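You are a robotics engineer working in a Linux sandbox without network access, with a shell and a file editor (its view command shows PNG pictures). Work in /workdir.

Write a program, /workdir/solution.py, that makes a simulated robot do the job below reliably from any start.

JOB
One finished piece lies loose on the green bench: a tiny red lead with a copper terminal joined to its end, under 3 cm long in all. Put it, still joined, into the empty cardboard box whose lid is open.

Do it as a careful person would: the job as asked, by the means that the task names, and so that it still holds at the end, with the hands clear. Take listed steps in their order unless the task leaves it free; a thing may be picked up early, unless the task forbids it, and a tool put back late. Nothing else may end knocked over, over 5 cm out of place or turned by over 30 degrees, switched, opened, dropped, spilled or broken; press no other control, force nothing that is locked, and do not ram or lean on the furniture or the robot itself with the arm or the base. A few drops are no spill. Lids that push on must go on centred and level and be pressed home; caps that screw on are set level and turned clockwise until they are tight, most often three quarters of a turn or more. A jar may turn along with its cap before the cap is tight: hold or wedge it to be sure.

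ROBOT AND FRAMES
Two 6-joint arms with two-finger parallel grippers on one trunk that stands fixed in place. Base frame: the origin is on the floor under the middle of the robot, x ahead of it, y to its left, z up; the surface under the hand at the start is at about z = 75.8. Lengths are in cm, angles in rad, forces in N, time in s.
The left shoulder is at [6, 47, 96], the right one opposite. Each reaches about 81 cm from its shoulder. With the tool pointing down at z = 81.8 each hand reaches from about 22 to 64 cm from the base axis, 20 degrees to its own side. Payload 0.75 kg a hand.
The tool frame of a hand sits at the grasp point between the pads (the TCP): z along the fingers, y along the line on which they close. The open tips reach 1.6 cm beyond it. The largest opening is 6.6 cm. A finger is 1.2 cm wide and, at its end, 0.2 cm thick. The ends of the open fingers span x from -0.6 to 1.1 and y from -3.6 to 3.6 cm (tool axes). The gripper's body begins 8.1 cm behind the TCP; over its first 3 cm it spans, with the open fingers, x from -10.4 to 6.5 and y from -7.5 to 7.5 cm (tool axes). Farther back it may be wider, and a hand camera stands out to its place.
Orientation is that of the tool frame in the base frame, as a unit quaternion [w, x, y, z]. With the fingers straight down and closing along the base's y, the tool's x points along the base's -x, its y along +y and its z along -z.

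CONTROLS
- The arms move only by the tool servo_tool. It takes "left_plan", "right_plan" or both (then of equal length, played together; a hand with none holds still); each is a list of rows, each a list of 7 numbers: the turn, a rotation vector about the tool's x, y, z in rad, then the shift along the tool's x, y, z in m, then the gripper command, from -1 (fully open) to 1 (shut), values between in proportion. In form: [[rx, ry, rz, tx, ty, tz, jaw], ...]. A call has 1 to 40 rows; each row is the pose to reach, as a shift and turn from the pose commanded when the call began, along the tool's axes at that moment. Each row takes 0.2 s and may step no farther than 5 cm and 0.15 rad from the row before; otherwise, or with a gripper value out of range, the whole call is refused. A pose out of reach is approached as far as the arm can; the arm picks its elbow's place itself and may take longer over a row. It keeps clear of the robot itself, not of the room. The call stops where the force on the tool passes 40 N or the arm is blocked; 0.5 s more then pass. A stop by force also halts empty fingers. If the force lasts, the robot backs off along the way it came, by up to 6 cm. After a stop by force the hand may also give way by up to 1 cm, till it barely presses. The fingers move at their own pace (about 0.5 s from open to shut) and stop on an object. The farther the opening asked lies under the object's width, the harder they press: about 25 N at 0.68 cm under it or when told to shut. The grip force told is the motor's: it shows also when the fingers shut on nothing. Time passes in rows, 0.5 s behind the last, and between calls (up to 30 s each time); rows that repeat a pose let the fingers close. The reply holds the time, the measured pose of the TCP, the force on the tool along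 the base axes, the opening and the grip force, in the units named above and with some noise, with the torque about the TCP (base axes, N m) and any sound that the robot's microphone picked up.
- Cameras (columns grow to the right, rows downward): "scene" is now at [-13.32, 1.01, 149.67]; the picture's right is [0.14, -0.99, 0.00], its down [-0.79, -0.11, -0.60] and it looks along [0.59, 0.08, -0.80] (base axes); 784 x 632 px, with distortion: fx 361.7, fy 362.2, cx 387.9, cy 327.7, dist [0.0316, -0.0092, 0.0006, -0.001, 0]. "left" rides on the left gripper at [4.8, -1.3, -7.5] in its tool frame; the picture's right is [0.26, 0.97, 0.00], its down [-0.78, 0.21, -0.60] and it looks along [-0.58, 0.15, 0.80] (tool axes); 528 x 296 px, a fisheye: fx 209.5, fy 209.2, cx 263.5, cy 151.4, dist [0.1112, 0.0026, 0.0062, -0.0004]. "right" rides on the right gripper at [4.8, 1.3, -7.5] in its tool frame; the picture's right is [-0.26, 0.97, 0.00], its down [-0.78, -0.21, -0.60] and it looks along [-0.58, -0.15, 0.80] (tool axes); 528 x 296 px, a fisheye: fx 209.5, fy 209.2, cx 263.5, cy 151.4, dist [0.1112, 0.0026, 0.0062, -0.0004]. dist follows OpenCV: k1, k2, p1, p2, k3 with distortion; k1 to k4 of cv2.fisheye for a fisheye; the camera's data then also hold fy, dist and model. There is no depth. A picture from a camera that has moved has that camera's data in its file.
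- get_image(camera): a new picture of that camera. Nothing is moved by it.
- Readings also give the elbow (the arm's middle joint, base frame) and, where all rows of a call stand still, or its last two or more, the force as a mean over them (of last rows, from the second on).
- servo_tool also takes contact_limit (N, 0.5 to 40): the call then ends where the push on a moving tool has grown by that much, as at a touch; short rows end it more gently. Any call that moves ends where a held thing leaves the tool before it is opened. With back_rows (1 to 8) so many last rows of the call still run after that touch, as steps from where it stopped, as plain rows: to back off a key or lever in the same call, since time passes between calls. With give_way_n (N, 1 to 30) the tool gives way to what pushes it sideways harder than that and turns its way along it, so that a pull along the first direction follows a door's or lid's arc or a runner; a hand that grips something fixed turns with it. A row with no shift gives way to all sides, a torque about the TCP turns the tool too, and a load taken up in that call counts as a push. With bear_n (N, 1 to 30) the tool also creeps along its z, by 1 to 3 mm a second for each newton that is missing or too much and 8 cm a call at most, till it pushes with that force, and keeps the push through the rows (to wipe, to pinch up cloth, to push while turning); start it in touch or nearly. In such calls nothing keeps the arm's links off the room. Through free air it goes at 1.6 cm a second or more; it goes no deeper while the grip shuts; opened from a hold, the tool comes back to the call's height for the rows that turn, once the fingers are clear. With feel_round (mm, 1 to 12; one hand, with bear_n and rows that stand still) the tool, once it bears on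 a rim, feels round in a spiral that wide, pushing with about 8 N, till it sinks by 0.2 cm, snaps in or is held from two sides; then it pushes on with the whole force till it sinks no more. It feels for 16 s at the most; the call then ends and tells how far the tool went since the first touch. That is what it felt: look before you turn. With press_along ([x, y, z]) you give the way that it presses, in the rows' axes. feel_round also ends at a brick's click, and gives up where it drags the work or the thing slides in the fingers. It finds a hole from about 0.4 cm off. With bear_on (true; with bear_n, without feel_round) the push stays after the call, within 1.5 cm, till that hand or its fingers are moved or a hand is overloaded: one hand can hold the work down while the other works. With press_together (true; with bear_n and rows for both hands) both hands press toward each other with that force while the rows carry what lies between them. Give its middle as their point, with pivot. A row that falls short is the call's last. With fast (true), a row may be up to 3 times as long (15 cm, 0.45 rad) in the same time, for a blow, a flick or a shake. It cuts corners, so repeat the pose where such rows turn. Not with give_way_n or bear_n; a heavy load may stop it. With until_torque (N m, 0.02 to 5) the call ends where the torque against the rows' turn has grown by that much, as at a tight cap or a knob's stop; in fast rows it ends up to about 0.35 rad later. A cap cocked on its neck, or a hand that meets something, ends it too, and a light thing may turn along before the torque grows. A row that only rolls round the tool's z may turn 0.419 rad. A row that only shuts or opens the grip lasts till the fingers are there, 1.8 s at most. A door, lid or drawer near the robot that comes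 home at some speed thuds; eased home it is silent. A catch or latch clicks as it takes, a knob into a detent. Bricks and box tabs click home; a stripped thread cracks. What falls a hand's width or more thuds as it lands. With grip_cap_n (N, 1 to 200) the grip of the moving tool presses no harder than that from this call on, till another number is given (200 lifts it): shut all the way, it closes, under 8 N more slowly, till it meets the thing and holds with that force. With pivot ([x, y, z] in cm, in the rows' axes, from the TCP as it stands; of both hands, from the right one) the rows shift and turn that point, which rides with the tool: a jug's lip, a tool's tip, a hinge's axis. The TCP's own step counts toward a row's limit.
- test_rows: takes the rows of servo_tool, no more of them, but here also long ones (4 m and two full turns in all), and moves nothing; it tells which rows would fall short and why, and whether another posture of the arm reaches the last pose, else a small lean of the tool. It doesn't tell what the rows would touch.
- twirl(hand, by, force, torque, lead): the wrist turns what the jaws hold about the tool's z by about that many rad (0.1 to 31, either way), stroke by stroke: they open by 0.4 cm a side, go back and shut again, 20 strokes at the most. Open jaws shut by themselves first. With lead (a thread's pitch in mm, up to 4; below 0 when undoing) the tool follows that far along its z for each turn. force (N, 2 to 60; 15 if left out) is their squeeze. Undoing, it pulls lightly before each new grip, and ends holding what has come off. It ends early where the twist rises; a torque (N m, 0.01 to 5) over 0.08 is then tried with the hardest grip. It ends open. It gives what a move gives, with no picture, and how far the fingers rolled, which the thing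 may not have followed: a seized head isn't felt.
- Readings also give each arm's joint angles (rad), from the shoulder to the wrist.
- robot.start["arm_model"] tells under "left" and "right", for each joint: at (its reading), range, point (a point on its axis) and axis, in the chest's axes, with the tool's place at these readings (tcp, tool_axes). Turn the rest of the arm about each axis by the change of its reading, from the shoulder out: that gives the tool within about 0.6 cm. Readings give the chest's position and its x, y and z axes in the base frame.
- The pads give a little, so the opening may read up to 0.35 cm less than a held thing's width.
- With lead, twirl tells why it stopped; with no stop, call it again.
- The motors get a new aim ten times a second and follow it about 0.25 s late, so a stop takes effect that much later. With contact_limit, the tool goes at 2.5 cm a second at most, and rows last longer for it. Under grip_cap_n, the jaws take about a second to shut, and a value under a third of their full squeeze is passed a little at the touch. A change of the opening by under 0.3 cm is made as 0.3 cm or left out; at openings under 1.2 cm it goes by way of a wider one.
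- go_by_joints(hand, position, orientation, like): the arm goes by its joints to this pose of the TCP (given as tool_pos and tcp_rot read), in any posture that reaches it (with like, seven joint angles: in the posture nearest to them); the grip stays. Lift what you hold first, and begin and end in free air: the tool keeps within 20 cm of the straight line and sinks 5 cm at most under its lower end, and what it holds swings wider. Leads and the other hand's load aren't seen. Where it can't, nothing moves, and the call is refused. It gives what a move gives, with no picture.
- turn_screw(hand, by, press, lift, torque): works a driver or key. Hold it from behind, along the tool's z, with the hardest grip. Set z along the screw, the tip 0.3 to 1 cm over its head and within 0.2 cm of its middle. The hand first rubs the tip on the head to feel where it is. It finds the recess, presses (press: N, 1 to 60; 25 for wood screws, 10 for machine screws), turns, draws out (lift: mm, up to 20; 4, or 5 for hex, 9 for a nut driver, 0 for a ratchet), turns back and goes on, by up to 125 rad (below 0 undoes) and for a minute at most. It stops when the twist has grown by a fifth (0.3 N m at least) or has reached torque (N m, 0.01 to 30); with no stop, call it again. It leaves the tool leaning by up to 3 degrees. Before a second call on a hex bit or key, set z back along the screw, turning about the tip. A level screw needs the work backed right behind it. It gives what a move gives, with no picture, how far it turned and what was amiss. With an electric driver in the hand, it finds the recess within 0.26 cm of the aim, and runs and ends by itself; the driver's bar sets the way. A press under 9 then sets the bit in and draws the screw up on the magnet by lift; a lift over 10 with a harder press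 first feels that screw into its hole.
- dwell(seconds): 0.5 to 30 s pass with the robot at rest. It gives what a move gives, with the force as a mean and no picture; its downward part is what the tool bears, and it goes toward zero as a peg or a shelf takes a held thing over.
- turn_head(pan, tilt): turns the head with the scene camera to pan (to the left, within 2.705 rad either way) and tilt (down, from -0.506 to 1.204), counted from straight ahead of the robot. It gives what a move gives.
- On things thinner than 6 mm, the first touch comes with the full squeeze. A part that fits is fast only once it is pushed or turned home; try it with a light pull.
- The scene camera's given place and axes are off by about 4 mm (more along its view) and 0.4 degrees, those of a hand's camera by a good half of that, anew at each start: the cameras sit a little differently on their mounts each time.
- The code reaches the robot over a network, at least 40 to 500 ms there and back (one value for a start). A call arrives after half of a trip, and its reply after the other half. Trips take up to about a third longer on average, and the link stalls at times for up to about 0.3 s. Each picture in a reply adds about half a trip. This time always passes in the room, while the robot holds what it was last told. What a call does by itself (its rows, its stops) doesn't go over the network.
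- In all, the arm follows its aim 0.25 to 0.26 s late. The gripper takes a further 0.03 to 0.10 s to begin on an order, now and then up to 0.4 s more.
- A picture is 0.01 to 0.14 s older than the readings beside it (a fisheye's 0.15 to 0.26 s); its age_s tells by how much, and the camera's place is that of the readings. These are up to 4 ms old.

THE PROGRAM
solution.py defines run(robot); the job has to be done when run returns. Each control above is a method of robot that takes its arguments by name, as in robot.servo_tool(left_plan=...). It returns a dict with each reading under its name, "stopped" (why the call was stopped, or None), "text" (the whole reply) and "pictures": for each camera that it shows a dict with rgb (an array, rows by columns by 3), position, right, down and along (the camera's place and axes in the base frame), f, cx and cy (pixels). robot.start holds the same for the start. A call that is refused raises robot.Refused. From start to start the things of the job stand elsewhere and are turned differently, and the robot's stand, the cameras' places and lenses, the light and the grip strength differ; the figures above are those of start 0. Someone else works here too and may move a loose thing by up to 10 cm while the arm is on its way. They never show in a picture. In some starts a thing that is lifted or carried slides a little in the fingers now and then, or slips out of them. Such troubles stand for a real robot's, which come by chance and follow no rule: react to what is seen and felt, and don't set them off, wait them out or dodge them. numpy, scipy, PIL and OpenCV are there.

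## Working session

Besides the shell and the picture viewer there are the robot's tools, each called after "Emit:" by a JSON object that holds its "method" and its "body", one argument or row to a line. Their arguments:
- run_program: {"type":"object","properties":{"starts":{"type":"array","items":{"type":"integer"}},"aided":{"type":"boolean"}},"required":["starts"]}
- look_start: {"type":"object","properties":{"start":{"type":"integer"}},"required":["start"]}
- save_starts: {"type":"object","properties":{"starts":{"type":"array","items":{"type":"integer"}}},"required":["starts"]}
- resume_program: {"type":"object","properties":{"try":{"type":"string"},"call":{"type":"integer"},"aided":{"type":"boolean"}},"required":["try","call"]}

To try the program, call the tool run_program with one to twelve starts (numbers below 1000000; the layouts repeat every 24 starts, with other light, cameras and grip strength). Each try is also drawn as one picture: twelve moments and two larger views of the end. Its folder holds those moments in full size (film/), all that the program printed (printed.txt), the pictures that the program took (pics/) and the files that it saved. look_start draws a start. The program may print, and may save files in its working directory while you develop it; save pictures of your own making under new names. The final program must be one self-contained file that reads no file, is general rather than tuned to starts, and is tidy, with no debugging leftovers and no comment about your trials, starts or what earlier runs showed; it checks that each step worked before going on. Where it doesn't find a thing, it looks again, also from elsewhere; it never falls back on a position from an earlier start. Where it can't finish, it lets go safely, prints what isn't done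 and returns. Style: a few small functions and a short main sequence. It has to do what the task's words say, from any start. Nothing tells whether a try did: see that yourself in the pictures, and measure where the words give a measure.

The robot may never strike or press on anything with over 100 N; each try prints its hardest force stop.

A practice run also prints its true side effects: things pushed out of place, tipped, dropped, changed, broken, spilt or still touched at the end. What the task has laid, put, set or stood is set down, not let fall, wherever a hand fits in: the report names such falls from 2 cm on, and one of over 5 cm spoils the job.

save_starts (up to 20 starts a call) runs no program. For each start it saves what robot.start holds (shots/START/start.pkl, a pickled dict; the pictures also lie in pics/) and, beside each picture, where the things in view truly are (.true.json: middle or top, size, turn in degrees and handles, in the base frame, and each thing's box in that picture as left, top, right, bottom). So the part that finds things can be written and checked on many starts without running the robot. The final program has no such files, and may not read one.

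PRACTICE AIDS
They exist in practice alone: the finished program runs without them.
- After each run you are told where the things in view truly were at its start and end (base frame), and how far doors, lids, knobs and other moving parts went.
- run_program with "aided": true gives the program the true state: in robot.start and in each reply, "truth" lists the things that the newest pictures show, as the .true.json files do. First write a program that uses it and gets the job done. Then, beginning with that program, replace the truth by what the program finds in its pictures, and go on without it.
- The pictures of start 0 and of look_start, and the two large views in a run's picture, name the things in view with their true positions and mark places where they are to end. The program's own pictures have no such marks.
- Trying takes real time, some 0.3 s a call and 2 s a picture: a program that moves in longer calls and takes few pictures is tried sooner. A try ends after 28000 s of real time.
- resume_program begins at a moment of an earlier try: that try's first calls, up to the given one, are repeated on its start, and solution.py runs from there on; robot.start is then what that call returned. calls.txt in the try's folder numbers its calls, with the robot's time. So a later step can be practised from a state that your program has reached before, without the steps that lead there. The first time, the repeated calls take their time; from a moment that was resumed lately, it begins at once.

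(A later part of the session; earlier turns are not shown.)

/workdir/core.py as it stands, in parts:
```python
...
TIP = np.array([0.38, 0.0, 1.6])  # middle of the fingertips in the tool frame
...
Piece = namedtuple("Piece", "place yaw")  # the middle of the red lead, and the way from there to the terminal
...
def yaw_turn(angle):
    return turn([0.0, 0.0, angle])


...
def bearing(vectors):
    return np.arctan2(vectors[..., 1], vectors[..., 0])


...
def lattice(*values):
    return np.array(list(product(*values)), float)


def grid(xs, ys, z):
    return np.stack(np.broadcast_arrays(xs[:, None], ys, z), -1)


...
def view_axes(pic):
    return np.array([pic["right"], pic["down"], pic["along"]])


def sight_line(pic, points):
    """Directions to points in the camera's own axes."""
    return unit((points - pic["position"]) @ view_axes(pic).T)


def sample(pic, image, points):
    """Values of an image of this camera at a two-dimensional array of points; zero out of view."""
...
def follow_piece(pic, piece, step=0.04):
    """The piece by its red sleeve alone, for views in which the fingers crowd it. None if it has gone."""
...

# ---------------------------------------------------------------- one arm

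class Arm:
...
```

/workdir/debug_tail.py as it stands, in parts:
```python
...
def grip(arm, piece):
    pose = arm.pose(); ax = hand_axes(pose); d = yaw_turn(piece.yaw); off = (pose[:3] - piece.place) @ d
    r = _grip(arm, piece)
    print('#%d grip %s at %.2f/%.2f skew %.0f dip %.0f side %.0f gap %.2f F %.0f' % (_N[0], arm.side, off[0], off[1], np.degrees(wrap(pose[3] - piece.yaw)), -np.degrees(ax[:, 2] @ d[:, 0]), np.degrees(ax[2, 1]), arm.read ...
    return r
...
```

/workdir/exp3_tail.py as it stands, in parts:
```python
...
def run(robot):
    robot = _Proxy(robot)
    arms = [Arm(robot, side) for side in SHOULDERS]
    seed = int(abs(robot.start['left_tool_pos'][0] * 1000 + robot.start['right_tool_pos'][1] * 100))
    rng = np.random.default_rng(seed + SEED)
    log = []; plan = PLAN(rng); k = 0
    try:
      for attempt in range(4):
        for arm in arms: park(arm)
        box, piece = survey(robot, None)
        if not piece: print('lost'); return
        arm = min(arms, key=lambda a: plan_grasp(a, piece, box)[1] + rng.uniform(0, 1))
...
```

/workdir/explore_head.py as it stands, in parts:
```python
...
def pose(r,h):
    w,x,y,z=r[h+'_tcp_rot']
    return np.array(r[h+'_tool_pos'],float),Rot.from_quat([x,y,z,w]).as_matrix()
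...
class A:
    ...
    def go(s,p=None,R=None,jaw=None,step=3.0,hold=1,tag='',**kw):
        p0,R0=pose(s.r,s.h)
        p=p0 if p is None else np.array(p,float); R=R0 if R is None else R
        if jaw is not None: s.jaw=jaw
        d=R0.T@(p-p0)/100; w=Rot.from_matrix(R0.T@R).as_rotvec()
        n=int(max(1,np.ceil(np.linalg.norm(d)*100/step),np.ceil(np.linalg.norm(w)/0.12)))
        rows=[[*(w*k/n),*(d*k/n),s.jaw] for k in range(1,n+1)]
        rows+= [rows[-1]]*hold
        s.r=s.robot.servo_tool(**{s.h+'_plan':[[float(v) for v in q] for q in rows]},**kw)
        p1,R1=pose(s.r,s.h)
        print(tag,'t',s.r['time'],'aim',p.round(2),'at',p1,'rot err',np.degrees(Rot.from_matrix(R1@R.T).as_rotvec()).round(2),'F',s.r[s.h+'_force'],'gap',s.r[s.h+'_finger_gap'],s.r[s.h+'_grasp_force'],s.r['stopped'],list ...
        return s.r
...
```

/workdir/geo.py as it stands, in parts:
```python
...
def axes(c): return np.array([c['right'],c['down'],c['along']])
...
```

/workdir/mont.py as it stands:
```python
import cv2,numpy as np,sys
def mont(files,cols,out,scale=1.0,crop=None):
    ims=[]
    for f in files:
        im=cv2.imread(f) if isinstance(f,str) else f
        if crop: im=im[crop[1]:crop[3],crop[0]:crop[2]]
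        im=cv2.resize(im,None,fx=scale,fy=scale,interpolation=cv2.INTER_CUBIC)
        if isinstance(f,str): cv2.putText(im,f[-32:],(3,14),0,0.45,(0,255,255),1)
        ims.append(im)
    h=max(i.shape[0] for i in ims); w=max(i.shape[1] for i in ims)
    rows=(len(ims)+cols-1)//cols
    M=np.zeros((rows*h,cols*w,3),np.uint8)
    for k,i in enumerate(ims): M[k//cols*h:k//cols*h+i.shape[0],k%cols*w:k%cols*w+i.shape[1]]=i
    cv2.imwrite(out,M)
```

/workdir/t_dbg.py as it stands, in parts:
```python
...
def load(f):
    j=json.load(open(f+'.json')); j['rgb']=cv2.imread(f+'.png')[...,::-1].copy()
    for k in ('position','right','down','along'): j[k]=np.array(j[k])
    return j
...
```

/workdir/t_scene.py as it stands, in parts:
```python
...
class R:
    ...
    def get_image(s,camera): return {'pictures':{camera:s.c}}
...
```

```bash
cd /workdir && tail -16 runs/020_start20/trace.txt | sed 's/Box([^)]*)/B/g' | cut -c1-200; for s in 0 1 2 5 6 8 9 11 16 18 23; do echo == $s; grep -B3 -A1 "set_fingers(.*1.30" runs/020_start$s/trace.txt | grep -v "^#.*move" | sed "s/('box[^)]*), //" | cut -c1-150; done; ls runs/020_start20/pics | tail -8
```

```text
#67 settle(left, [ 58.78   4.87  77.12 -33.4  -12.5  -21.6 ], 3.12, 0.40) -> True 
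      truth [('terminal', [57.2, 5.1, 77.5], ''), ('box', [54.5, 3.1, 79.2], -34.0), ('lead', [57.9, 4.5, 77.0], '')]
#68 move(left, [ 58.78   4.87  77.12 -33.4  -12.5  -21.6 ]) -> True off [-0.09  0.    0.09  0.1   0.1   0.  ] F [-25.1, 19.5, 3.8] d 58.4 gap 0.28/9.3 t 90.3
      truth [('terminal', [57.2, 5.4, 76.6], ''), ('box', [54.5, 3.1, 79.2], -34.0), ('lead', [57.9, 4.5, 76.6], '')]
      SOUND ['heard: pop']
#69 set_fingers(left, 1.30, 1.30, 1.30) -> None at [ 58.73   4.88  77.18 -33.3  -12.3  -21.6 ] gap 1.26/0.0
#69 let_go(left, [ 58.78   4.87  77.12 -33.4  -12.5  -21.6 ]) -> True 
#69 put_in_box(left, B) -> True 
#70 move(left, [ 59.27   4.44  79.89 -33.3  -13.7  -23.3 ]) -> True off [-0.45  0.47 -2.67 -0.1   1.5   1.7 ] F [27.6, -21.6, -7.1] d 58.5 gap 1.26/0.0 t 92.6
#71 move(left, [ 55.58   6.67  85.   -33.3  -12.3  -21.6 ]) -> True off [ 0.21 -0.12  0.37 -0.1  -0.5  -0.7 ] F [20.6, -16.6, -3.9] d 55.6 gap 1.26/0.1 t 94.5
#72 shows_piece_inside(pic, B) -> True 
#72 deliver(left, B) -> True 
#73 move(left, [ 56.09   6.31  87.94 -33.4  -14.2  -24.  ]) -> True off [-0.14  0.17 -0.27 -0.2   0.4   0.6 ] F [8.6, -5.5, -5.9] d 55.5 gap 1.96/0.1 t 96.1
#74 move(left, [ 52.62   8.37  93.   -33.4  -12.8  -22.2 ]) -> True off [ 0.2  -0.27  0.49  0.4  -0.6  -0.7 ] F [18.6, -14.1, -0.7] d 53.9 gap 1.96/0.0 t 97.7
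      truth [('terminal', [57.2, 5.4, 76.6], ''), ('box', [54.5, 3.1, 79.2], -34.0)]
#75 move(left, [ 23.    40.89 106.     0.     0.     0.  ]) -> True off [-0.11  0.4   0.81 -0.6  -1.6  -1.3 ] F [8.5, -3.6, 5.4] d 36.7 gap 1.96/0.0 t 100.8
== 0
      truth [('terminal', [40.8, 19.8, 77.1], ''), ('lead', [41.8, 19.5, 76.7], '')]
      truth [('terminal', [40.7, 19.9, 76.7], ''), ('lead', [41.8, 19.5, 76.6], '')]
#34 set_fingers(left, 1.30, 1.30, 1.30) -> None at [ 43.33  20.53  76.63 -11.7    0.1    0.1 ] gap 1.33/0.1
#34 let_go(left, [ 43.52  20.43  76.8  -11.6   -0.2   -0.1 ]) -> True 
== 1
      truth [('terminal', [38.8, 7.5, 77.3], ''), ('lead', [37.8, 7.6, 77.0], '')]
      truth [('terminal', [38.9, 7.6, 76.7], ''), ('lead', [37.8, 7.7, 76.6], '')]
#35 set_fingers(right, 1.30, 1.30, 1.30) -> None at [ 37.71   7.99  76.82 175.4   16.5   -5.4 ] gap 1.25/0.0
#35 let_go(right, [ 37.62   7.69  76.8  175.7   16.3   -4.9 ]) -> True 
== 2
      truth [('terminal', [30.8, 5.4, 77.2], ''), ('lead', [31.9, 5.5, 77.0], '')]
      truth [('terminal', [30.8, 5.4, 76.7], ''), ('lead', [31.8, 5.5, 76.6], '')]
#33 set_fingers(right, 1.30, 1.30, 1.30) -> None at [32.68  5.75 76.4   1.3   4.1   1.5 ] gap 1.25/0.1
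#33 let_go(right, [32.8   5.91 76.87  1.4   4.5   1.4 ]) -> True 
== 5
      truth [('terminal', [37.1, 0.7, 77.1], ''), ('lead', [37.8, 1.6, 76.9], '')]
      truth [('terminal', [37.4, 0.4, 76.6], ''), ('lead', [38.1, 1.3, 76.6], '')]
#33 set_fingers(right, 1.30, 1.30, 1.30) -> None at [38.03  1.83 76.95 62.2   1.5  -3.4 ] gap 1.29/0.1
#33 let_go(right, [38.07  1.61 76.84 62.    1.2  -3.  ]) -> True 
== 6
      truth [('terminal', [51.8, 2.5, 77.3], ''), ('lead', [52.7, 2.0, 77.1], '')]
      truth [('terminal', [52.0, 2.8, 76.7], ''), ('lead', [52.8, 2.1, 76.5], '')]
#34 set_fingers(right, 1.30, 1.30, 1.30) -> None at [ 54.02   1.92  77.24 -34.5   19.3  -15.5 ] gap 1.35/0.0
#34 let_go(right, [ 53.78   1.81  77.13 -34.8   18.6  -15.4 ]) -> True 
== 8
      truth [('terminal', [42.2, 2.1, 77.6], ''), ('lead', [43.0, 1.4, 77.4], '')]
      truth [('terminal', [41.9, 1.9, 76.6], ''), ('lead', [42.7, 1.2, 76.6], '')]
#36 set_fingers(right, 1.30, 1.30, 1.30) -> None at [ 43.14   1.34  76.88 133.4   10.4   -5.3 ] gap 1.28/0.1
#36 let_go(right, [ 43.09   0.99  76.8  133.3    9.7   -5.  ]) -> True 
== 9
      truth [('terminal', [37.5, 15.1, 77.0], ''), ('lead', [38.6, 15.3, 76.8], '')]
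      truth [('terminal', [37.4, 15.1, 76.7], ''), ('lead', [38.5, 15.3, 76.6], '')]
#82 set_fingers(left, 1.30, 1.30, 1.30) -> None at [40.45 15.8  76.95 14.5   0.2   1.6 ] gap 1.34/0.0
#82 let_go(left, [40.48 15.65 76.85 14.6  -0.2   1.5 ]) -> True 
== 11
      truth [('terminal', [30.9, 15.8, 77.6], ''), ('lead', [32.0, 15.7, 77.5], '')]
      truth [('terminal', [30.9, 16.0, 76.7], ''), ('lead', [32.0, 15.8, 76.5], '')]
#34 set_fingers(right, 1.30, 1.30, 1.30) -> None at [ 32.46  15.45  77.33  -0.9   22.   -10.3 ] gap 1.32/0.1
#34 let_go(right, [ 32.29  15.26  77.28  -0.6   21.7  -10.2 ]) -> True 
== 16
      truth [('terminal', [36.8, 4.6, 77.6], ''), ('lead', [37.8, 4.6, 77.2], '')]
      truth [('terminal', [36.7, 4.6, 76.7], ''), ('lead', [37.8, 4.6, 76.6], '')]
#37 set_fingers(left, 1.30, 1.30, 1.30) -> None at [39.08  4.86 76.84 -5.3   0.1  -0.7 ] gap 1.29/0.0
#37 let_go(left, [38.96  4.94 76.8  -5.3   0.2  -0.6 ]) -> True 
== 18
      truth [('terminal', [41.0, 6.9, 77.7], ''), ('lead', [40.0, 7.2, 77.4], '')]
      truth [('terminal', [41.2, 7.4, 76.6], ''), ('lead', [40.2, 7.7, 76.6], '')]
#34 set_fingers(right, 1.30, 1.30, 1.30) -> None at [ 40.8    7.14  76.94 169.3   13.6  -12.  ] gap 1.37/0.0
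#34 let_go(right, [ 40.64   6.96  76.8  169.4   13.5  -11.9 ]) -> True 
== 23
      truth [('lead', [39.9, 10.2, 76.7], '')]
      truth [('lead', [39.9, 10.2, 76.6], '')]
#42 set_fingers(left, 1.30, 1.30, 1.30) -> None at [  41.21   10.78   76.61 -161.      1.2    -2.2 ] gap 1.27/0.0
#42 let_go(left, [  41.39   10.74   76.8  -161.2     0.5    -2.6 ]) -> True 
071_left.json
071_left.png
073_left.json
073_left.png
076_left.json
076_left.png
084_left.json
084_left.png
```

```bash
cd /workdir && cat > v1.py <<'EOF'
import sys,pickle,cv2,numpy as np
from mont import mont
def crops(run,calls,crop=(195,60,335,190),scale=2.8):
    L=pickle.load(open(f'runs/{run}/log.pkl','rb')); ims=[]
    for n,c,p,t,r in L:
        if n in calls and c in('left','right'):
            im=p['rgb'][...,::-1].copy()
            if crop: im=im[crop[1]:crop[3],crop[0]:crop[2]]
            im=cv2.resize(im,None,fx=scale,fy=scale,interpolation=cv2.INTER_CUBIC)
            im=np.uint8(255*(im/255.)**0.75)
            cv2.putText(im,f'{run} #{n}',(3,14),0,0.5,(0,255,255),1); ims.append(im)
    return ims
if __name__=='__main__':
    ims=[]
    for a in sys.argv[1:]:
        run,calls=a.split(':'); ims+=crops(run,[int(x) for x in calls.split(',')])
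    mont(ims,4,'v/a.png')
EOF
python v1.py 020_start20:53,55,61,65,72 020_start5:19,25,29
```

```text
(no output)
```

View /workdir/v/a.png

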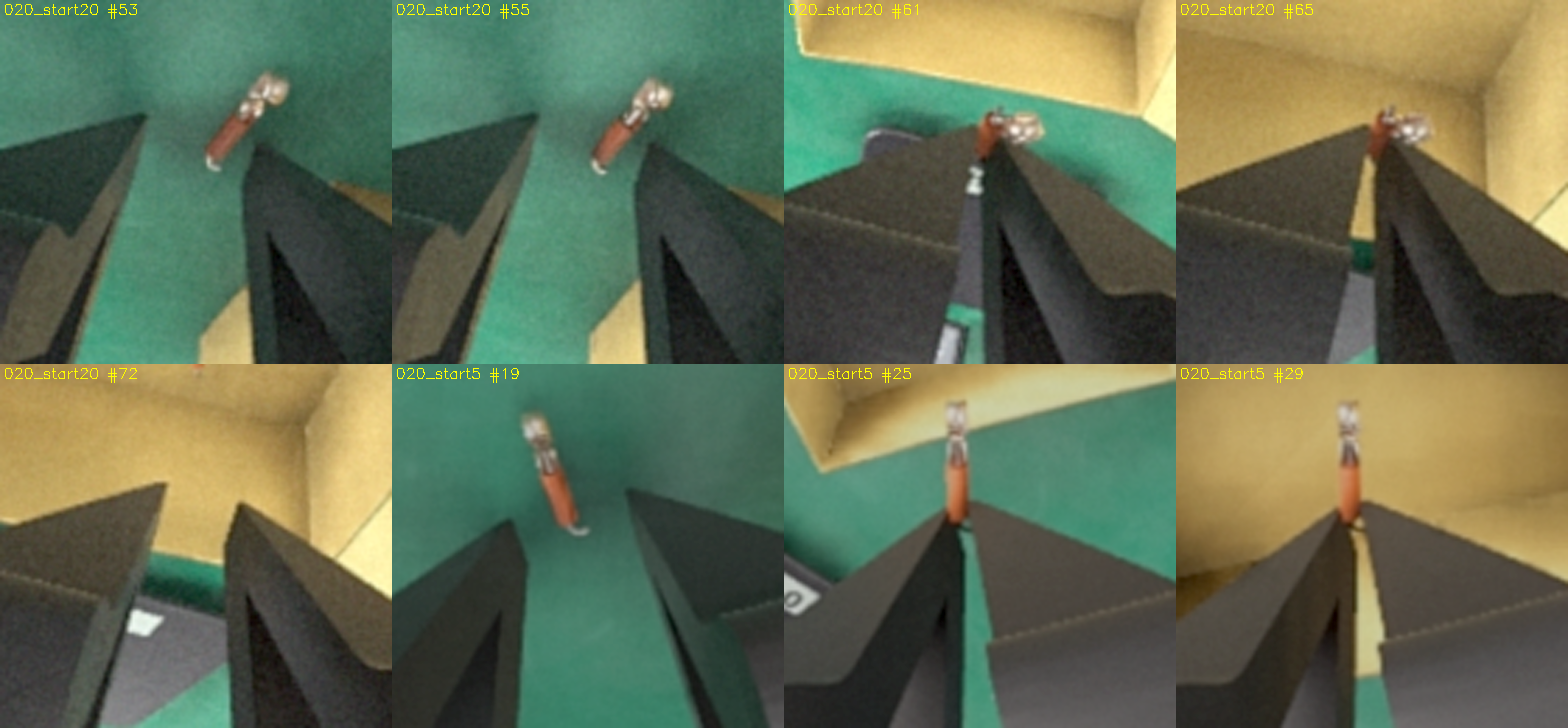

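```bash
cd /workdir && cat runs/01[789]_*/printed.txt | grep -c "|"; grep -H "|" runs/01[789]_*/printed.txt | awk -F'|' '$5!="-" || $4!="-"' | cut -c6-190; echo; grep "touch_bench\|follow_piece\|move_bear" runs/020_start9/trace.txt | grep -v "^#[0-9]* touch_bench" | cut -c1-190 | head -24;  echo; sed -n '/^#35/,/^#39/p' runs/020_start6/trace.txt | grep -v truth | cut -c1-250
```

```text
149
017_start1/printed.txt:0 r at 0.85/0.10 skew -178 dip 17 side -0 to 0.15 gap 0.28 F 5/6 dz -0.01 z 79.3 |-|pop|snap|-
017_start1/printed.txt:4 r at 0.99/0.23 skew -180 dip 17 side -0 to 0.20 gap 1.01 F 0/9 dz -0.01 z 79.2 |-|-|pop|-
017_start11/printed.txt:5 r at 0.41/0.06 skew 177 dip 11 side 1 to 0.20 gap 0.25 F 33/4 dz -0.00 z 79.0 |-|-|pop|STOP  the held thing left the tool; the commanded pose 
017_start13/printed.txt:2 r at 0.80/-0.24 skew 172 dip 12 side 3 to 0.20 gap 0.29 F 6/6 dz -0.02 z 79.3 |-|-|pop|-
017_start3/printed.txt:3 r at 0.94/-0.48 skew -176 dip 11 side -2 to 0.15 gap 0.28 F 7/6 dz -0.00 z 79.3 |-|pop|-|snap
017_start3/printed.txt:7 r at 0.88/-0.32 skew -180 dip 11 side 0 to 0.15 gap 0.28 F 7/8 dz -0.04 z 79.1 |-|-|-|pop,snap
017_start3/printed.txt:10 r at 0.48/-0.33 skew 176 dip 17 side 2 to 0.20 gap 0.28 F 5/2 dz -0.01 z 79.1 |-|-|pop|snap
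017_start6/printed.txt:3 r at 0.35/-0.06 skew 174 dip 6 side 2 to 0.20 gap 0.38 F 2/4 dz -0.02 z 78.6 |-|-|pop|-
018_start1/printed.txt:7 r at 1.11/0.45 skew -178 dip 6 side -0 to 0.20 gap 0.28 F 11/11 dz 0.01 z 79.2 |-|pop|snap|-
018_start13/printed.txt:4 r at 1.48/0.11 skew 3 dip 17 side 3 to 0.20 gap 0.22 F 33/33 dz -0.03 z 77.9 |-|-|STOP  the held thing left the tool; the commanded pose |-
018_start13/printed.txt:5 r at 1.28/0.17 skew 6 dip 11 side 3 to 0.20 gap 0.24 F 14/14 dz 0.00 z 78.8 |-|-|pop,snap|-
018_start13/printed.txt:8 r at 1.55/0.09 skew -4 dip 6 side 1 to 0.20 gap 0.26 F 11/33 dz -0.01 z 77.3 |-|-|STOP  the held thing left the tool; the commanded pose |-
018_start3/printed.txt:1 r at 1.68/0.18 skew 177 dip 11 side -1 to 0.20 gap 0.20 F 33/33 dz 0.01 z 79.3 |-|-|-|STOP  the held thing left the tool; the commanded pose 
018_start3/printed.txt:6 r at 1.56/0.24 skew 166 dip 0 side -1 to 0.20 gap 0.24 F 33/33 dz -0.01 z 78.9 |-|-|-|STOP  the held thing left the tool; the commanded pose 
018_start6/printed.txt:3 r at 1.87/-0.32 skew 178 dip 17 side 2 to 0.20 gap 0.30 F 5/0 dz 0.02 z 76.2 |-|-|STOP  the held thing left the tool; the commanded pose |-

#28 follow_piece(pic, Piece(34.02,-4.31,yaw -179)) -> Piece(33.97,-4.33,yaw -179) 
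#30 follow_piece(pic, Piece(34.02,-4.31,yaw -179)) -> Piece(33.95,-4.30,yaw -178) 
#31 move_bear_n(left, [34.29 -4.29 76.96  0.5  -0.9  -5.2 ]) -> True off [ 0.27  0.02 -0.7  -0.   -0.5  -0.1 ] F [-5.3, 9.1, 9.2] d 57.1 gap 2.06/1.7 t 38.9
#32 follow_piece(pic, Piece(34.02,-4.31,yaw -179)) -> Piece(34.05,-4.35,yaw -178) 
#33 move_bear_n(left, [34.27 -4.38 76.08  0.5  -1.5  -5.2 ]) -> True off [ 0.37  0.14 -0.    0.1   0.2  -0.3 ] F [7.9, -11.9, 9.3] d 57.1 gap 2.03/1.0 t 41.7
#34 follow_piece(pic, Piece(34.05,-4.35,yaw -178)) -> Piece(34.05,-4.34,yaw -178) 
#35 move_bear_n(left, [34.28 -4.37 76.08  0.6  -1.3  -5.6 ]) -> True off [ 0.37  0.14 -0.    0.1   0.   -0.1 ] F [4.6, -2.1, 10.2] d 57.1 gap 2.05/1.4 t 44.5
#36 follow_piece(pic, Piece(34.05,-4.34,yaw -178)) -> Piece(34.08,-4.34,yaw -178) 
#37 move_bear_n(left, [34.32 -4.37 76.07  0.7  -1.3  -5.7 ]) -> True off [ 0.33  0.13 -0.    0.1   0.1  -0.2 ] F [12.7, -15.0, 8.6] d 57.1 gap 2.06/1.9 t 47.4
#38 follow_piece(pic, Piece(34.08,-4.34,yaw -178)) -> Piece(34.04,-4.33,yaw -178) 
#39 move_bear_n(left, [34.27 -4.36 76.07  0.8  -1.1  -5.9 ]) -> True off [ 0.39  0.12 -0.    0.1   0.   -0.3 ] F [13.1, -14.8, 9.4] d 57.1 gap 2.06/1.7 t 50.2
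#40 follow_piece(pic, Piece(34.04,-4.33,yaw -178)) -> Piece(34.03,-4.34,yaw -178) 
#41 move_bear_n(left, [34.24 -4.37 76.07  0.9  -1.1  -6.2 ]) -> True off [ 0.4   0.13  0.01  0.2  -0.1  -0.2 ] F [13.9, -9.5, 9.4] d 57.0 gap 2.05/1.8 t 53.0
#42 follow_piece(pic, Piece(34.03,-4.34,yaw -178)) -> Piece(34.00,-4.33,yaw -178) 
#43 move_bear_n(left, [34.21 -4.35 76.08  1.2  -1.2  -6.5 ]) -> True off [ 0.45  0.12 -0.    0.1   0.   -0.3 ] F [17.9, -13.6, 9.7] d 56.9 gap 2.06/1.7 t 55.9
#44 follow_piece(pic, Piece(34.00,-4.33,yaw -178)) -> Piece(34.01,-4.32,yaw -178) 
#45 move_bear_n(left, [34.21 -4.34 76.08  1.3  -1.2  -6.8 ]) -> True off [ 0.44  0.11 -0.    0.2   0.   -0.4 ] F [19.4, -14.2, 10.3] d 56.9 gap 2.05/1.4 t 58.7
#46 follow_piece(pic, Piece(34.01,-4.32,yaw -178)) -> Piece(34.04,-4.32,yaw -178) 
#62 follow_piece(pic, Piece(34.01,-4.30,yaw -179)) -> Piece(33.94,-4.25,yaw -179) 
#65 follow_piece(pic, Piece(34.01,-4.30,yaw -179)) -> Piece(34.06,-4.34,yaw -179) 
#66 move_bear_n(left, [34.27 -4.28 76.98  0.4  -0.8  -5.2 ]) -> True off [ 0.17 -0.33 -0.92 -0.1  -0.7  -0.3 ] F [-7.9, 14.7, 9.8] d 57.3 gap 2.08/2.3 t 82.4
#67 follow_piece(pic, Piece(34.01,-4.30,yaw -179)) -> Piece(33.97,-4.35,yaw -181) 

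#35 move(right, [ 54.51   2.41  80.   -34.5   20.9  -17.1 ]) -> True off [-0.33 -0.57 -2.56 -0.4  -2.    1.3 ] F [10.9, 10.7, -5.9] d 58.7 gap 1.35/0.1 t 50.9
      STOP stopped in row 2 (right hand): the force on the tool passed its limit at 40 N (the readings are from after the stop); the commanded pose is now the measured one
#36 move(right, [ 51.78  -0.86  85.   -34.5   19.3  -15.5 ]) -> False off [ 2.27  2.62 -6.63 -0.4   0.1  -0.6 ] F [-24.7, -23.9, 2.9] d 58.5 gap 1.35/0.0 t 52.0
      STOP stopped in row 1 (right hand): the force on the tool passed its limit at 40 N (the readings are from after the stop); the commanded pose is now the measured one
#37 move(right, [ 54.52   2.22  81.12 -34.9   20.9  -17.7 ]) -> False off [-0.45 -0.48 -3.08  0.   -1.6   1.6 ] F [16.6, 16.9, -1.4] d 58.4 gap 1.35/0.0 t 53.4
#38 move(right, [ 54.54   2.21  80.79 -34.9   20.9  -17.7 ]) -> True off [-0.4  -0.51 -2.26  0.1  -1.7   1.6 ] F [14.8, 13.5, -7.6] d 58.5 gap 1.35/0.1 t 54.3
#39 move(right, [ 51.78  -0.86  85.   -34.5   19.3  -15.5 ]) -> True off [ 0.01  0.39  0.73 -0.4   0.6  -0.8 ] F [21.3, 21.7, -4.1] d 55.8 gap 1.35/0.2 t 56.0
```

```bash
cd /workdir && cat > t6.py <<'EOF'
import pickle,glob,cv2,numpy as np,re
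from core import *
from mont import mont
def pix(pic,pt):
    x,y,z=sight_line(pic,np.array(pt)); side=np.hypot(x,y); a=np.arctan2(side,z); k=pic['dist']
    r=a*np.polyval([*k[3::-1],1.0],a*a); return np.array([pic['cx']+pic['f']*r*x/side,pic['cy']+pic['fy']*r*y/side])
def touch_pics(run):
    tr=open(run+'/trace.txt').read().split('\n'); L=pickle.load(open(run+'/log.pkl','rb'))
    ns=[int(l.split()[0][1:]) for l in tr if 'follow_piece' in l]
    return [(n,c,p,r) for n,c,p,t,r in L if n in ns and c in('left','right')]
if __name__=='__main__':
  ims=[]
  for run in sorted(glob.glob('runs/020_*')):
    n,c,p,r=touch_pics(run)[-1]
    R=Rotation.from_quat(np.roll(r[c+'_tcp_rot'],-1)).as_matrix(); g=r[c+'_finger_gap']
    S=4; x0,y0=215,65
    im=cv2.resize(p['rgb'][y0:y0+85,x0:x0+100,::-1],None,fx=S,fy=S,interpolation=cv2.INTER_CUBIC); im=np.uint8(255*(im/255.)**0.6).copy()
    for s in(-1,1):
        for x in (0.88,0.38,-0.12):
            q=(pix(p,r[c+'_tool_pos']+R@[x,s*g/2,1.6])-[x0,y0]+0.5)*S; cv2.circle(im,tuple(int(v) for v in q),2,(0,0,255) if x>0.5 else (255,255,0),-1)
    cv2.putText(im,run[5:]+' '+c,(3,14),0,0.5,(0,255,255),1); ims.append(im)
  mont(ims,4,'v/a.png')
EOF
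python t6.py; cat > /tmp/rel.py <<'EOF'
VARIANT = 0
def run(robot):
    def show(tag, r):
        t = {x['name'].split()[-1]: x for x in r.get('truth') or []}
        print(tag, [(k, t[k]['centre'], t[k].get('tilt')) for k in ('terminal', 'lead') if k in t], r['left_finger_gap'], r['left_grasp_force'], [l for l in r['text'].split('\n') if 'heard' in l], [k for k in r if not k.startswith(('left', 'right'))])
    J = lambda g: 1 - 2 * g / 6.6
    show('start', robot.start)
    if VARIANT == 0:
        for g in (0.7, 1.3): show(g, robot.servo_tool(left_plan=[[0] * 6 + [J(g)]], grip_cap_n=8))
    if VARIANT == 1:
        show('up', robot.servo_tool(left_plan=[[0, 0, 0, 0, 0, -0.015, 1]] * 2))
        show('open', robot.servo_tool(left_plan=[[0] * 6 + [J(1.3)]] * 3, grip_cap_n=8))
    if VARIANT == 2:
        show('down', robot.servo_tool(left_plan=[[0, 0, 0, 0, 0, 0, 1]] * 10, bear_n=4))
        show('open', robot.servo_tool(left_plan=[[0] * 6 + [J(1.3)]] * 3, grip_cap_n=8))
EOF
cp /tmp/rel.py solution.py
```

```text
(no output)
```

View /workdir/v/a.png

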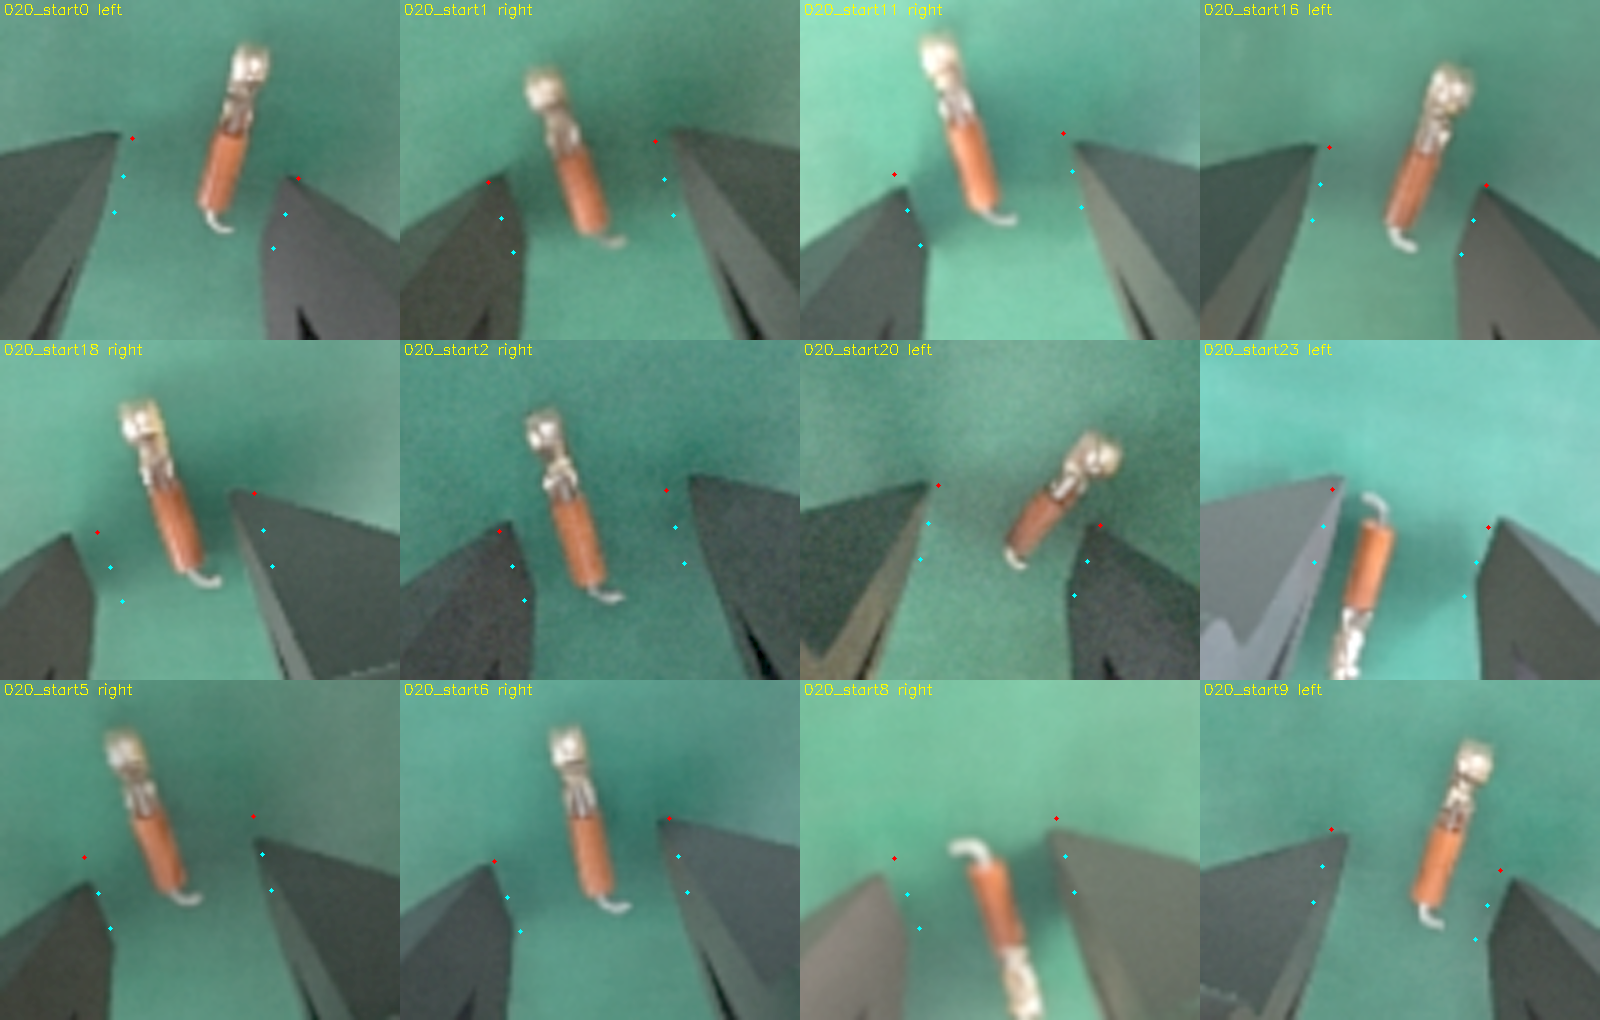

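Emit:
{"method": "resume_program", "body": {
  "try": "020_start20",
  "call": 68,
  "aided": true
}}

```text
start 20: the program ran to its end; ended at 92 s after 2 calls; force stops 0; side effects: lead was pushed out of place; lead came off; picture: runs/021_start20/film.png
truly, at the start (base frame, cm): packing box middle [54.2, 3.3, 79.2], turned -36.0 degrees; packing box lid middle [62.5, 14.8, 86.4], turned to 150.0 degrees (shut 0.0, open 150.0); parts scoop middle [57.3, -29.0, 77.6], turned -45.0 degrees; parts scale tare button middle [66.4, -9.1, 77.9], slid to -0.0 (shut 0.0, open 0.2)
truly, at the end (base frame, cm): packing box middle [54.5, 3.1, 79.2], turned -34.0 degrees; packing box lid middle [62.5, 15.0, 86.4], turned to 150.0 degrees (shut 0.0, open 150.0); parts scale middle [76.4, -11.3, 76.9], turned -135.0 degrees; power bank middle [72.5, 29.4, 77.1], turned -143.0 degrees; parts scoop middle [57.3, -29.0, 77.6], turned -45.0 degrees; used blue glove middle [87.5, 28.5, 81.3]; teal scrap pail middle [87.5, 29.0, 81.3], turned -135.0 degrees
truly, parts that move: packing box lid turns from 0 (shut) to 150 (open) degrees: 150 at the start, 150 to 150 on the way, 150 at the end; parts scale tare button slides from 0 (shut) to 2 (open) mm: -0 at the start, -0 to -0 on the way, -0 at the end
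start [] 0.28 9.7 [] ['stopped', 'text', 'time', 'chest position', 'chest axes', 'head pan, tilt', 'truth', 'pictures', 'arm_model']
0.7 [] 0.74 0.0 ['heard: pop'] ['stopped', 'text', 'time', 'chest position', 'chest axes', 'head pan, tilt', 'heard', 'truth', 'pictures']
1.3 [] 1.34 0.0 [] ['stopped', 'text', 'time', 'chest position', 'chest axes', 'head pan, tilt', 'truth', 'pictures']
```

```bash
cd /workdir && cat > solution.py <<'EOF'
def run(robot):
    def show(tag, r):
        t = {x['name'].split()[-1]: x for x in robot.get_image(camera='left').get('truth') or []}
        print(tag, [(k, t[k]['centre'], t[k].get('tilt'), t[k].get('yaw')) for k in ('terminal', 'lead') if k in t], r['left_finger_gap'], r['left_grasp_force'], repr(r.get('heard')))
    J = lambda g: 1 - 2 * g / 6.6
    show('start', robot.start)
    show('up', robot.servo_tool(left_plan=[[0, 0, 0, 0, 0, -0.02, 1]] * 2))
    show('open', robot.servo_tool(left_plan=[[0] * 6 + [J(1.3)]] * 3, grip_cap_n=8))
EOF
```

```text
(no output)
```

Emit:
{"method": "resume_program", "body": {
  "try": "020_start20",
  "call": 68,
  "aided": true
}}

```text
start 20: the program ran to its end; ended at 93 s after 5 calls; force stops 0; side effects: lead came off; picture: runs/022_start20/film.png
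truly, at the start (base frame, cm): packing box middle [54.2, 3.3, 79.2], turned -36.0 degrees; packing box lid middle [62.5, 14.8, 86.4], turned to 150.0 degrees (shut 0.0, open 150.0); parts scoop middle [57.3, -29.0, 77.6], turned -45.0 degrees; parts scale tare button middle [66.4, -9.1, 77.9], slid to -0.0 (shut 0.0, open 0.2)
truly, at the end (base frame, cm): packing box middle [54.5, 3.1, 79.2], turned -34.0 degrees; packing box lid middle [62.5, 15.0, 86.4], turned to 150.0 degrees (shut 0.0, open 150.0); parts scale middle [76.4, -11.3, 76.9], turned -135.0 degrees; earphone cord middle [79.4, 21.3, 76.1]; power bank middle [72.5, 29.4, 77.1], turned -143.0 degrees; parts scoop middle [57.3, -29.0, 77.6], turned -45.0 degrees; earphone middle [81.7, 33.2, 76.7], turned -130.0 degrees; used blue glove middle [87.5, 28.5, 81.3]; teal scrap pail middle [87.5, 29.0, 81.3], turned -135.0 degrees
truly, parts that move: packing box lid turns from 0 (shut) to 150 (open) degrees: 150 at the start, 150 to 150 on the way, 150 at the end; parts scale tare button slides from 0 (shut) to 2 (open) mm: -0 at the start, -0 to -0 on the way, -0 at the end
start [('terminal', [57.2, 5.1, 77.5], 122, 66.0), ('lead', [57.9, 4.5, 77.0], 99, 65.0)] 0.28 9.7 None
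up [] 0.28 9.7 None
open [] 1.26 0.1 'pop'
```

```bash
cd /workdir && sed -i "s/show('up', .*/show('down', robot.servo_tool(left_plan=[[0, 0, 0, 0, 0, 0, 1]] * 10, bear_n=4))/" solution.py && cat solution.py | tail -2
```

```text
    show('down', robot.servo_tool(left_plan=[[0, 0, 0, 0, 0, 0, 1]] * 10, bear_n=4))
    show('open', robot.servo_tool(left_plan=[[0] * 6 + [J(1.3)]] * 3, grip_cap_n=8))
```

Emit:
{"method": "resume_program", "body": {
  "try": "020_start20",
  "call": 68,
  "aided": true
}}

```text
start 20: the program ran to its end; ended at 95 s after 5 calls; force stops 0; side effects: lead was pushed out of place; lead came off; packing box is still touched; picture: runs/023_start20/film.png
truly, at the start (base frame, cm): packing box middle [54.2, 3.3, 79.2], turned -36.0 degrees; packing box lid middle [62.5, 14.8, 86.4], turned to 150.0 degrees (shut 0.0, open 150.0); parts scoop middle [57.3, -29.0, 77.6], turned -45.0 degrees; parts scale tare button middle [66.4, -9.1, 77.9], slid to -0.0 (shut 0.0, open 0.2)
truly, at the end (base frame, cm): joined copper terminal middle [58.2, 4.9, 76.6], turned 163.0 degrees; packing box middle [54.4, 3.0, 79.2], turned -34.0 degrees; joined red lead middle [58.6, 3.9, 76.6], turned 52.0 degrees; packing box lid middle [62.4, 14.8, 86.4], turned to 150.0 degrees (shut 0.0, open 150.0); parts scale middle [76.4, -11.3, 76.9], turned -135.0 degrees; earphone cord middle [79.4, 21.3, 76.1]; power bank middle [72.5, 29.4, 77.1], turned -143.0 degrees; parts scoop middle [57.3, -29.0, 77.6], turned -45.0 degrees; used blue glove middle [87.5, 28.5, 81.3]; teal scrap pail middle [87.5, 29.0, 81.3], turned -135.0 degrees
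truly, parts that move: packing box lid turns from 0 (shut) to 150 (open) degrees: 150 at the start, 150 to 150 on the way, 150 at the end; parts scale tare button slides from 0 (shut) to 2 (open) mm: -0 at the start, -0 to -0 on the way, -0 at the end
start [('terminal', [57.2, 5.1, 77.5], 122, 66.0), ('lead', [57.9, 4.5, 77.0], 99, 65.0)] 0.28 9.7 None
down [('terminal', [58.0, 4.6, 77.2], 122, 65.0), ('lead', [58.7, 3.9, 76.7], 98, 65.0)] 0.28 9.7 None
open [('terminal', [58.2, 4.9, 76.6], 90, 163.0), ('lead', [58.6, 3.9, 76.6], 90, 52.0)] 1.26 0.1 'pop'
```

```bash
cd /workdir && cat > t7.py <<'EOF'
import pickle,glob,cv2,numpy as np
from core import *
from t6 import touch_pics
from mont import mont
ims=[]
for run in ['runs/020_start%d'%s for s in (0,16,23,20,6,2,8,5)]:
    n,c,p,r=touch_pics(run)[0]
    R=Rotation.from_quat(np.roll(r[c+'_tcp_rot'],-1)).as_matrix()
    xs=np.arange(2,-1.5,-0.0125); ys=np.arange(-2.5,2.5,0.0125)
    pts=r[c+'_tool_pos']+grid(xs,ys,1.6)@R.T
    im=np.uint8(255*(sample(p,p['rgb'],pts)[...,::-1]/255.)**0.7).copy()
    for x in np.arange(-1,2,0.5):
        for y in np.arange(-2,2.5,0.5): cv2.circle(im,(int((y+2.5)/0.0125),int((2-x)/0.0125)),1,(0,0,255) if x==1 and abs(y)==1 else (0,255,255),-1)
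    cv2.putText(im,run[5:]+' '+c+' gap %.2f'%r[c+'_finger_gap'],(3,14),0,0.5,(0,255,255),1); ims.append(im)
mont(ims,4,'v/a.png')
EOF
python t7.py
```

```text
(no output)
```

View /workdir/v/a.png

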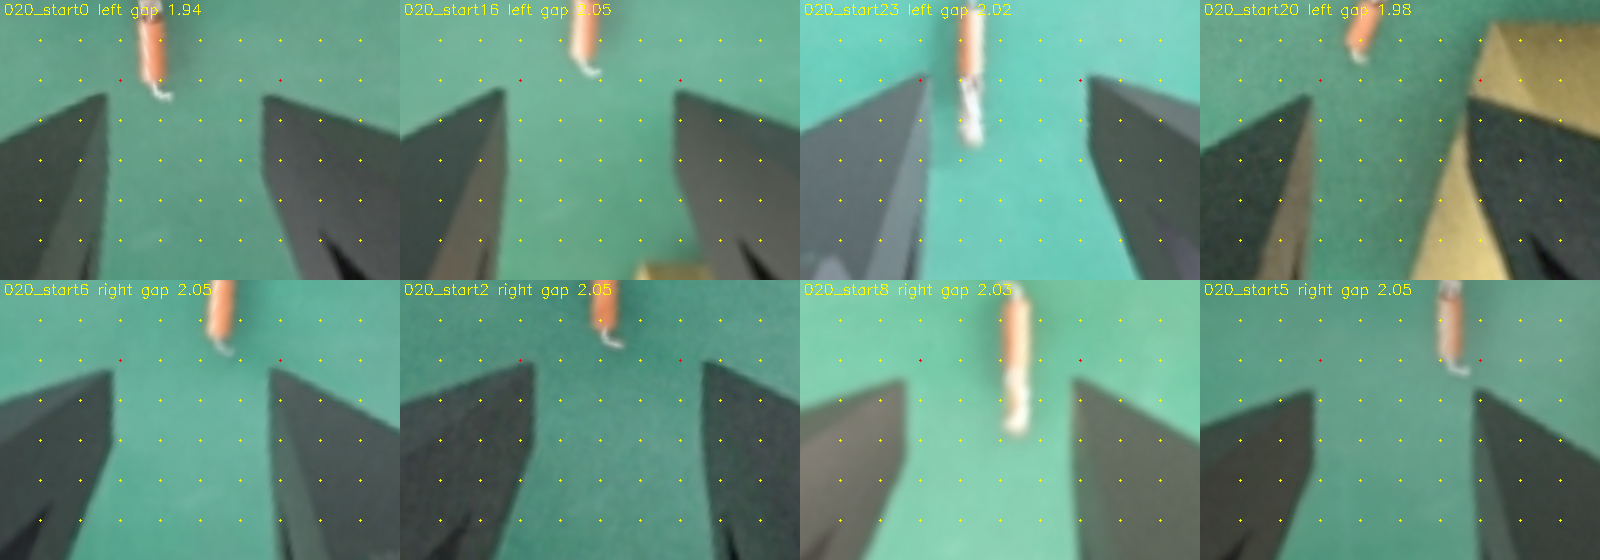

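```bash
cd /workdir && python - <<'EOF'
s=open('core.py').read()
a='''# ---------------------------------------------------------------- one arm
'''
new='''def fingertip_shift(pic, tip, axes, gap):
    """How far (tool frame) the dark fingertips show from their due place in the picture of their own camera."""
    corner, runs = np.array([0.5, gap / 2, 0.0]), np.linspace(0.2, 0.8, 5)[:, None]
    outline = np.r_[corner + runs * [-1, 0, 0], corner + runs * [-0.4, 1, 0]]
    outward = np.repeat([[0, -0.08, 0], [0.08, 0, 0]], len(runs), 0)
    ticks = np.arange(-0.8, 0.8, 0.025)
    shifts, light = lattice(ticks, ticks, [0]), np.log(np.float32(pic["rgb"][..., 1]) + 10)
    beside, within = (sample(pic, light, tip + (shifts[:, None] + np.r_[points, points * [1, -1, 1]]) @ axes.T)
                      for points in (outline + outward, outline - outward))
    contrast = np.tanh((beside - within) / 0.4).mean(1)
    return shifts[contrast.argmax()] * (contrast.max() > 0.2)


'''
assert s.count(a)==1
s=s.replace(a,new+a)
open('core.py','w').write(s)
EOF
cat > t8.py <<'EOF'
import pickle,glob,numpy as np,core,inspect
from core import *
from t6 import touch_pics
src=inspect.getsource(fingertip_shift).replace('return shifts[contrast.argmax()] * (contrast.max() > 0.2)','return np.r_[shifts[contrast.argmax()][:2],contrast.max()]'); exec(src)
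np.set_printoptions(suppress=True,precision=2,linewidth=220)
for run in sorted(glob.glob('runs/020_*')):
    out=[]
    for n,c,p,r in touch_pics(run)[:4]:
        R=Rotation.from_quat(np.roll(r[c+'_tcp_rot'],-1)).as_matrix()
        out.append(fingertip_shift(p,r[c+'_tool_pos']+R@TIP,R,r[c+'_finger_gap']))
    print(run[5:],c,*out)
EOF
python t8.py
```

```text
020_start0 left [ 0.   -0.17  0.95] [ 0.08 -0.17  0.91] [ 0.08 -0.15  0.77]
020_start1 right [0.1  0.18 0.96] [0.13 0.15 0.92] [0.13 0.23 0.7 ]
020_start11 right [-0.1   0.05  0.95] [-0.12  0.05  0.88] [-0.1   0.08  0.75]
020_start16 left [ 0.05 -0.12  0.95] [ 0.03 -0.1   0.94] [ 0.05 -0.1   0.86]
020_start18 right [ 0.15 -0.3   0.94] [ 0.13 -0.35  0.89] [ 0.13 -0.27  0.65]
020_start2 right [0.15 0.23 0.95] [0.15 0.2  0.9 ] [0.18 0.2  0.82]
020_start20 left [-0.05 -0.12  0.9 ] [ 0.   -0.07  0.89] [ 0.   -0.12  0.85] [ 0.05 -0.12  0.83]
020_start23 left [0.25 0.1  0.81] [0.23 0.08 0.68] [0.2  0.03 0.64] [0.25 0.03 0.65]
020_start5 right [-0.25 -0.1   0.93] [-0.27 -0.1   0.89] [-0.3  -0.07  0.8 ]
020_start6 right [ 0.03 -0.12  0.93] [ 0.03 -0.15  0.86] [ 0.05 -0.12  0.67]
020_start8 right [-0.07 -0.15  0.87] [-0.05 -0.15  0.77] [-0.05 -0.2   0.53]
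020_start9 left [-0.02  0.23  0.91] [-0.05  0.25  0.84] [-0.02  0.2   0.76] [-0.02  0.2   0.77]
```

```bash
cd /workdir && cat > t9.py <<'EOF'
import pickle,glob,numpy as np,core,re,cv2
from core import *
rows=[]
for run in sorted(glob.glob('runs/01[789]_*')):
    L=pickle.load(open(run+'/log.pkl','rb'))
    for e in L:
        p=e[6][0]; side=1 if e[7]=='left' else -1
        A=np.array([[0.26*side,0.97,0],[-0.78,0.21*side,-0.6],[-0.58,0.15*side,0.8]]); U,_,V=np.linalg.svd(A); A=U@V
        R=view_axes(p).T@A; tip=p['position']+R@(TIP-np.array([4.8,-1.3*side,-7.5]))
        sh=fingertip_shift(p,tip,R,2.0); tip2=tip+R@sh
        m=re.search(r'at (\S+)/(\S+) skew (\S+) dip (\S+) side (\S+) to (\S+) gap (\S+) F \S+ dz \S+ z (\S+)',e[0]); at,lat,skew,dip,sd,to,gap,z=map(float,m.groups())
        yaw=bearing(-R[:,0])-np.radians(skew)
        s=follow_piece(p,Piece(tip2,yaw))
        if not s: continue
        off=(tip2-s.place)@yaw_turn(s.yaw)
        snd=','.join(e[5]); res='pop' if 'pop' in snd else 'empty' if z<77 else 'ok'
        rows.append((run[5:],at,off[0],off[1],skew,dip,res,to))
W=900;H=500; im=np.full((H,W,3),255,np.uint8)
X=lambda a:int((a+1.2)/3.3*W); Y=lambda d:int(H-30-(d+3)/35*(H-40))
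for a in np.arange(-1,2.1,0.25): cv2.line(im,(X(a),0),(X(a),H-20),(225,225,225)); cv2.putText(im,'%.2f'%a,(X(a)-15,H-5),0,0.4,(0,0,0))
for d in range(0,31,5): cv2.putText(im,str(d),(2,Y(d)),0,0.4,(0,0,0))
for r,at,a,l,skew,dip,res,to in rows:
    c={'ok':(0,160,0),'pop':(0,0,255),'empty':(255,0,0)}[res]
    cv2.circle(im,(X(a),Y(dip)),4,c,-1 if abs(skew)>90 else 1)
cv2.imwrite('v/a.png',im)
for r in rows:
    if r[6]!='ok' and r[2]<0.6: print(r[0],np.round(r[1:6],2),r[6])
EOF
python t9.py
```

```text
017_start11 [ 4.10e-01  5.00e-01 -8.00e-02  1.77e+02  1.10e+01] pop
017_start6 [3.50e-01 4.40e-01 3.00e-02 1.74e+02 6.00e+00] pop
019_start1 [-1.10e-01 -3.00e-02  1.40e-01  1.72e+02  2.40e+01] pop
019_start11 [  -0.53   -0.59   -0.64 -178.     21.  ] empty
019_start3 [-0.28 -0.38 -0.14  4.   26.  ] empty
019_start3 [-0.55 -0.66  0.35 -4.   21.  ] empty
```

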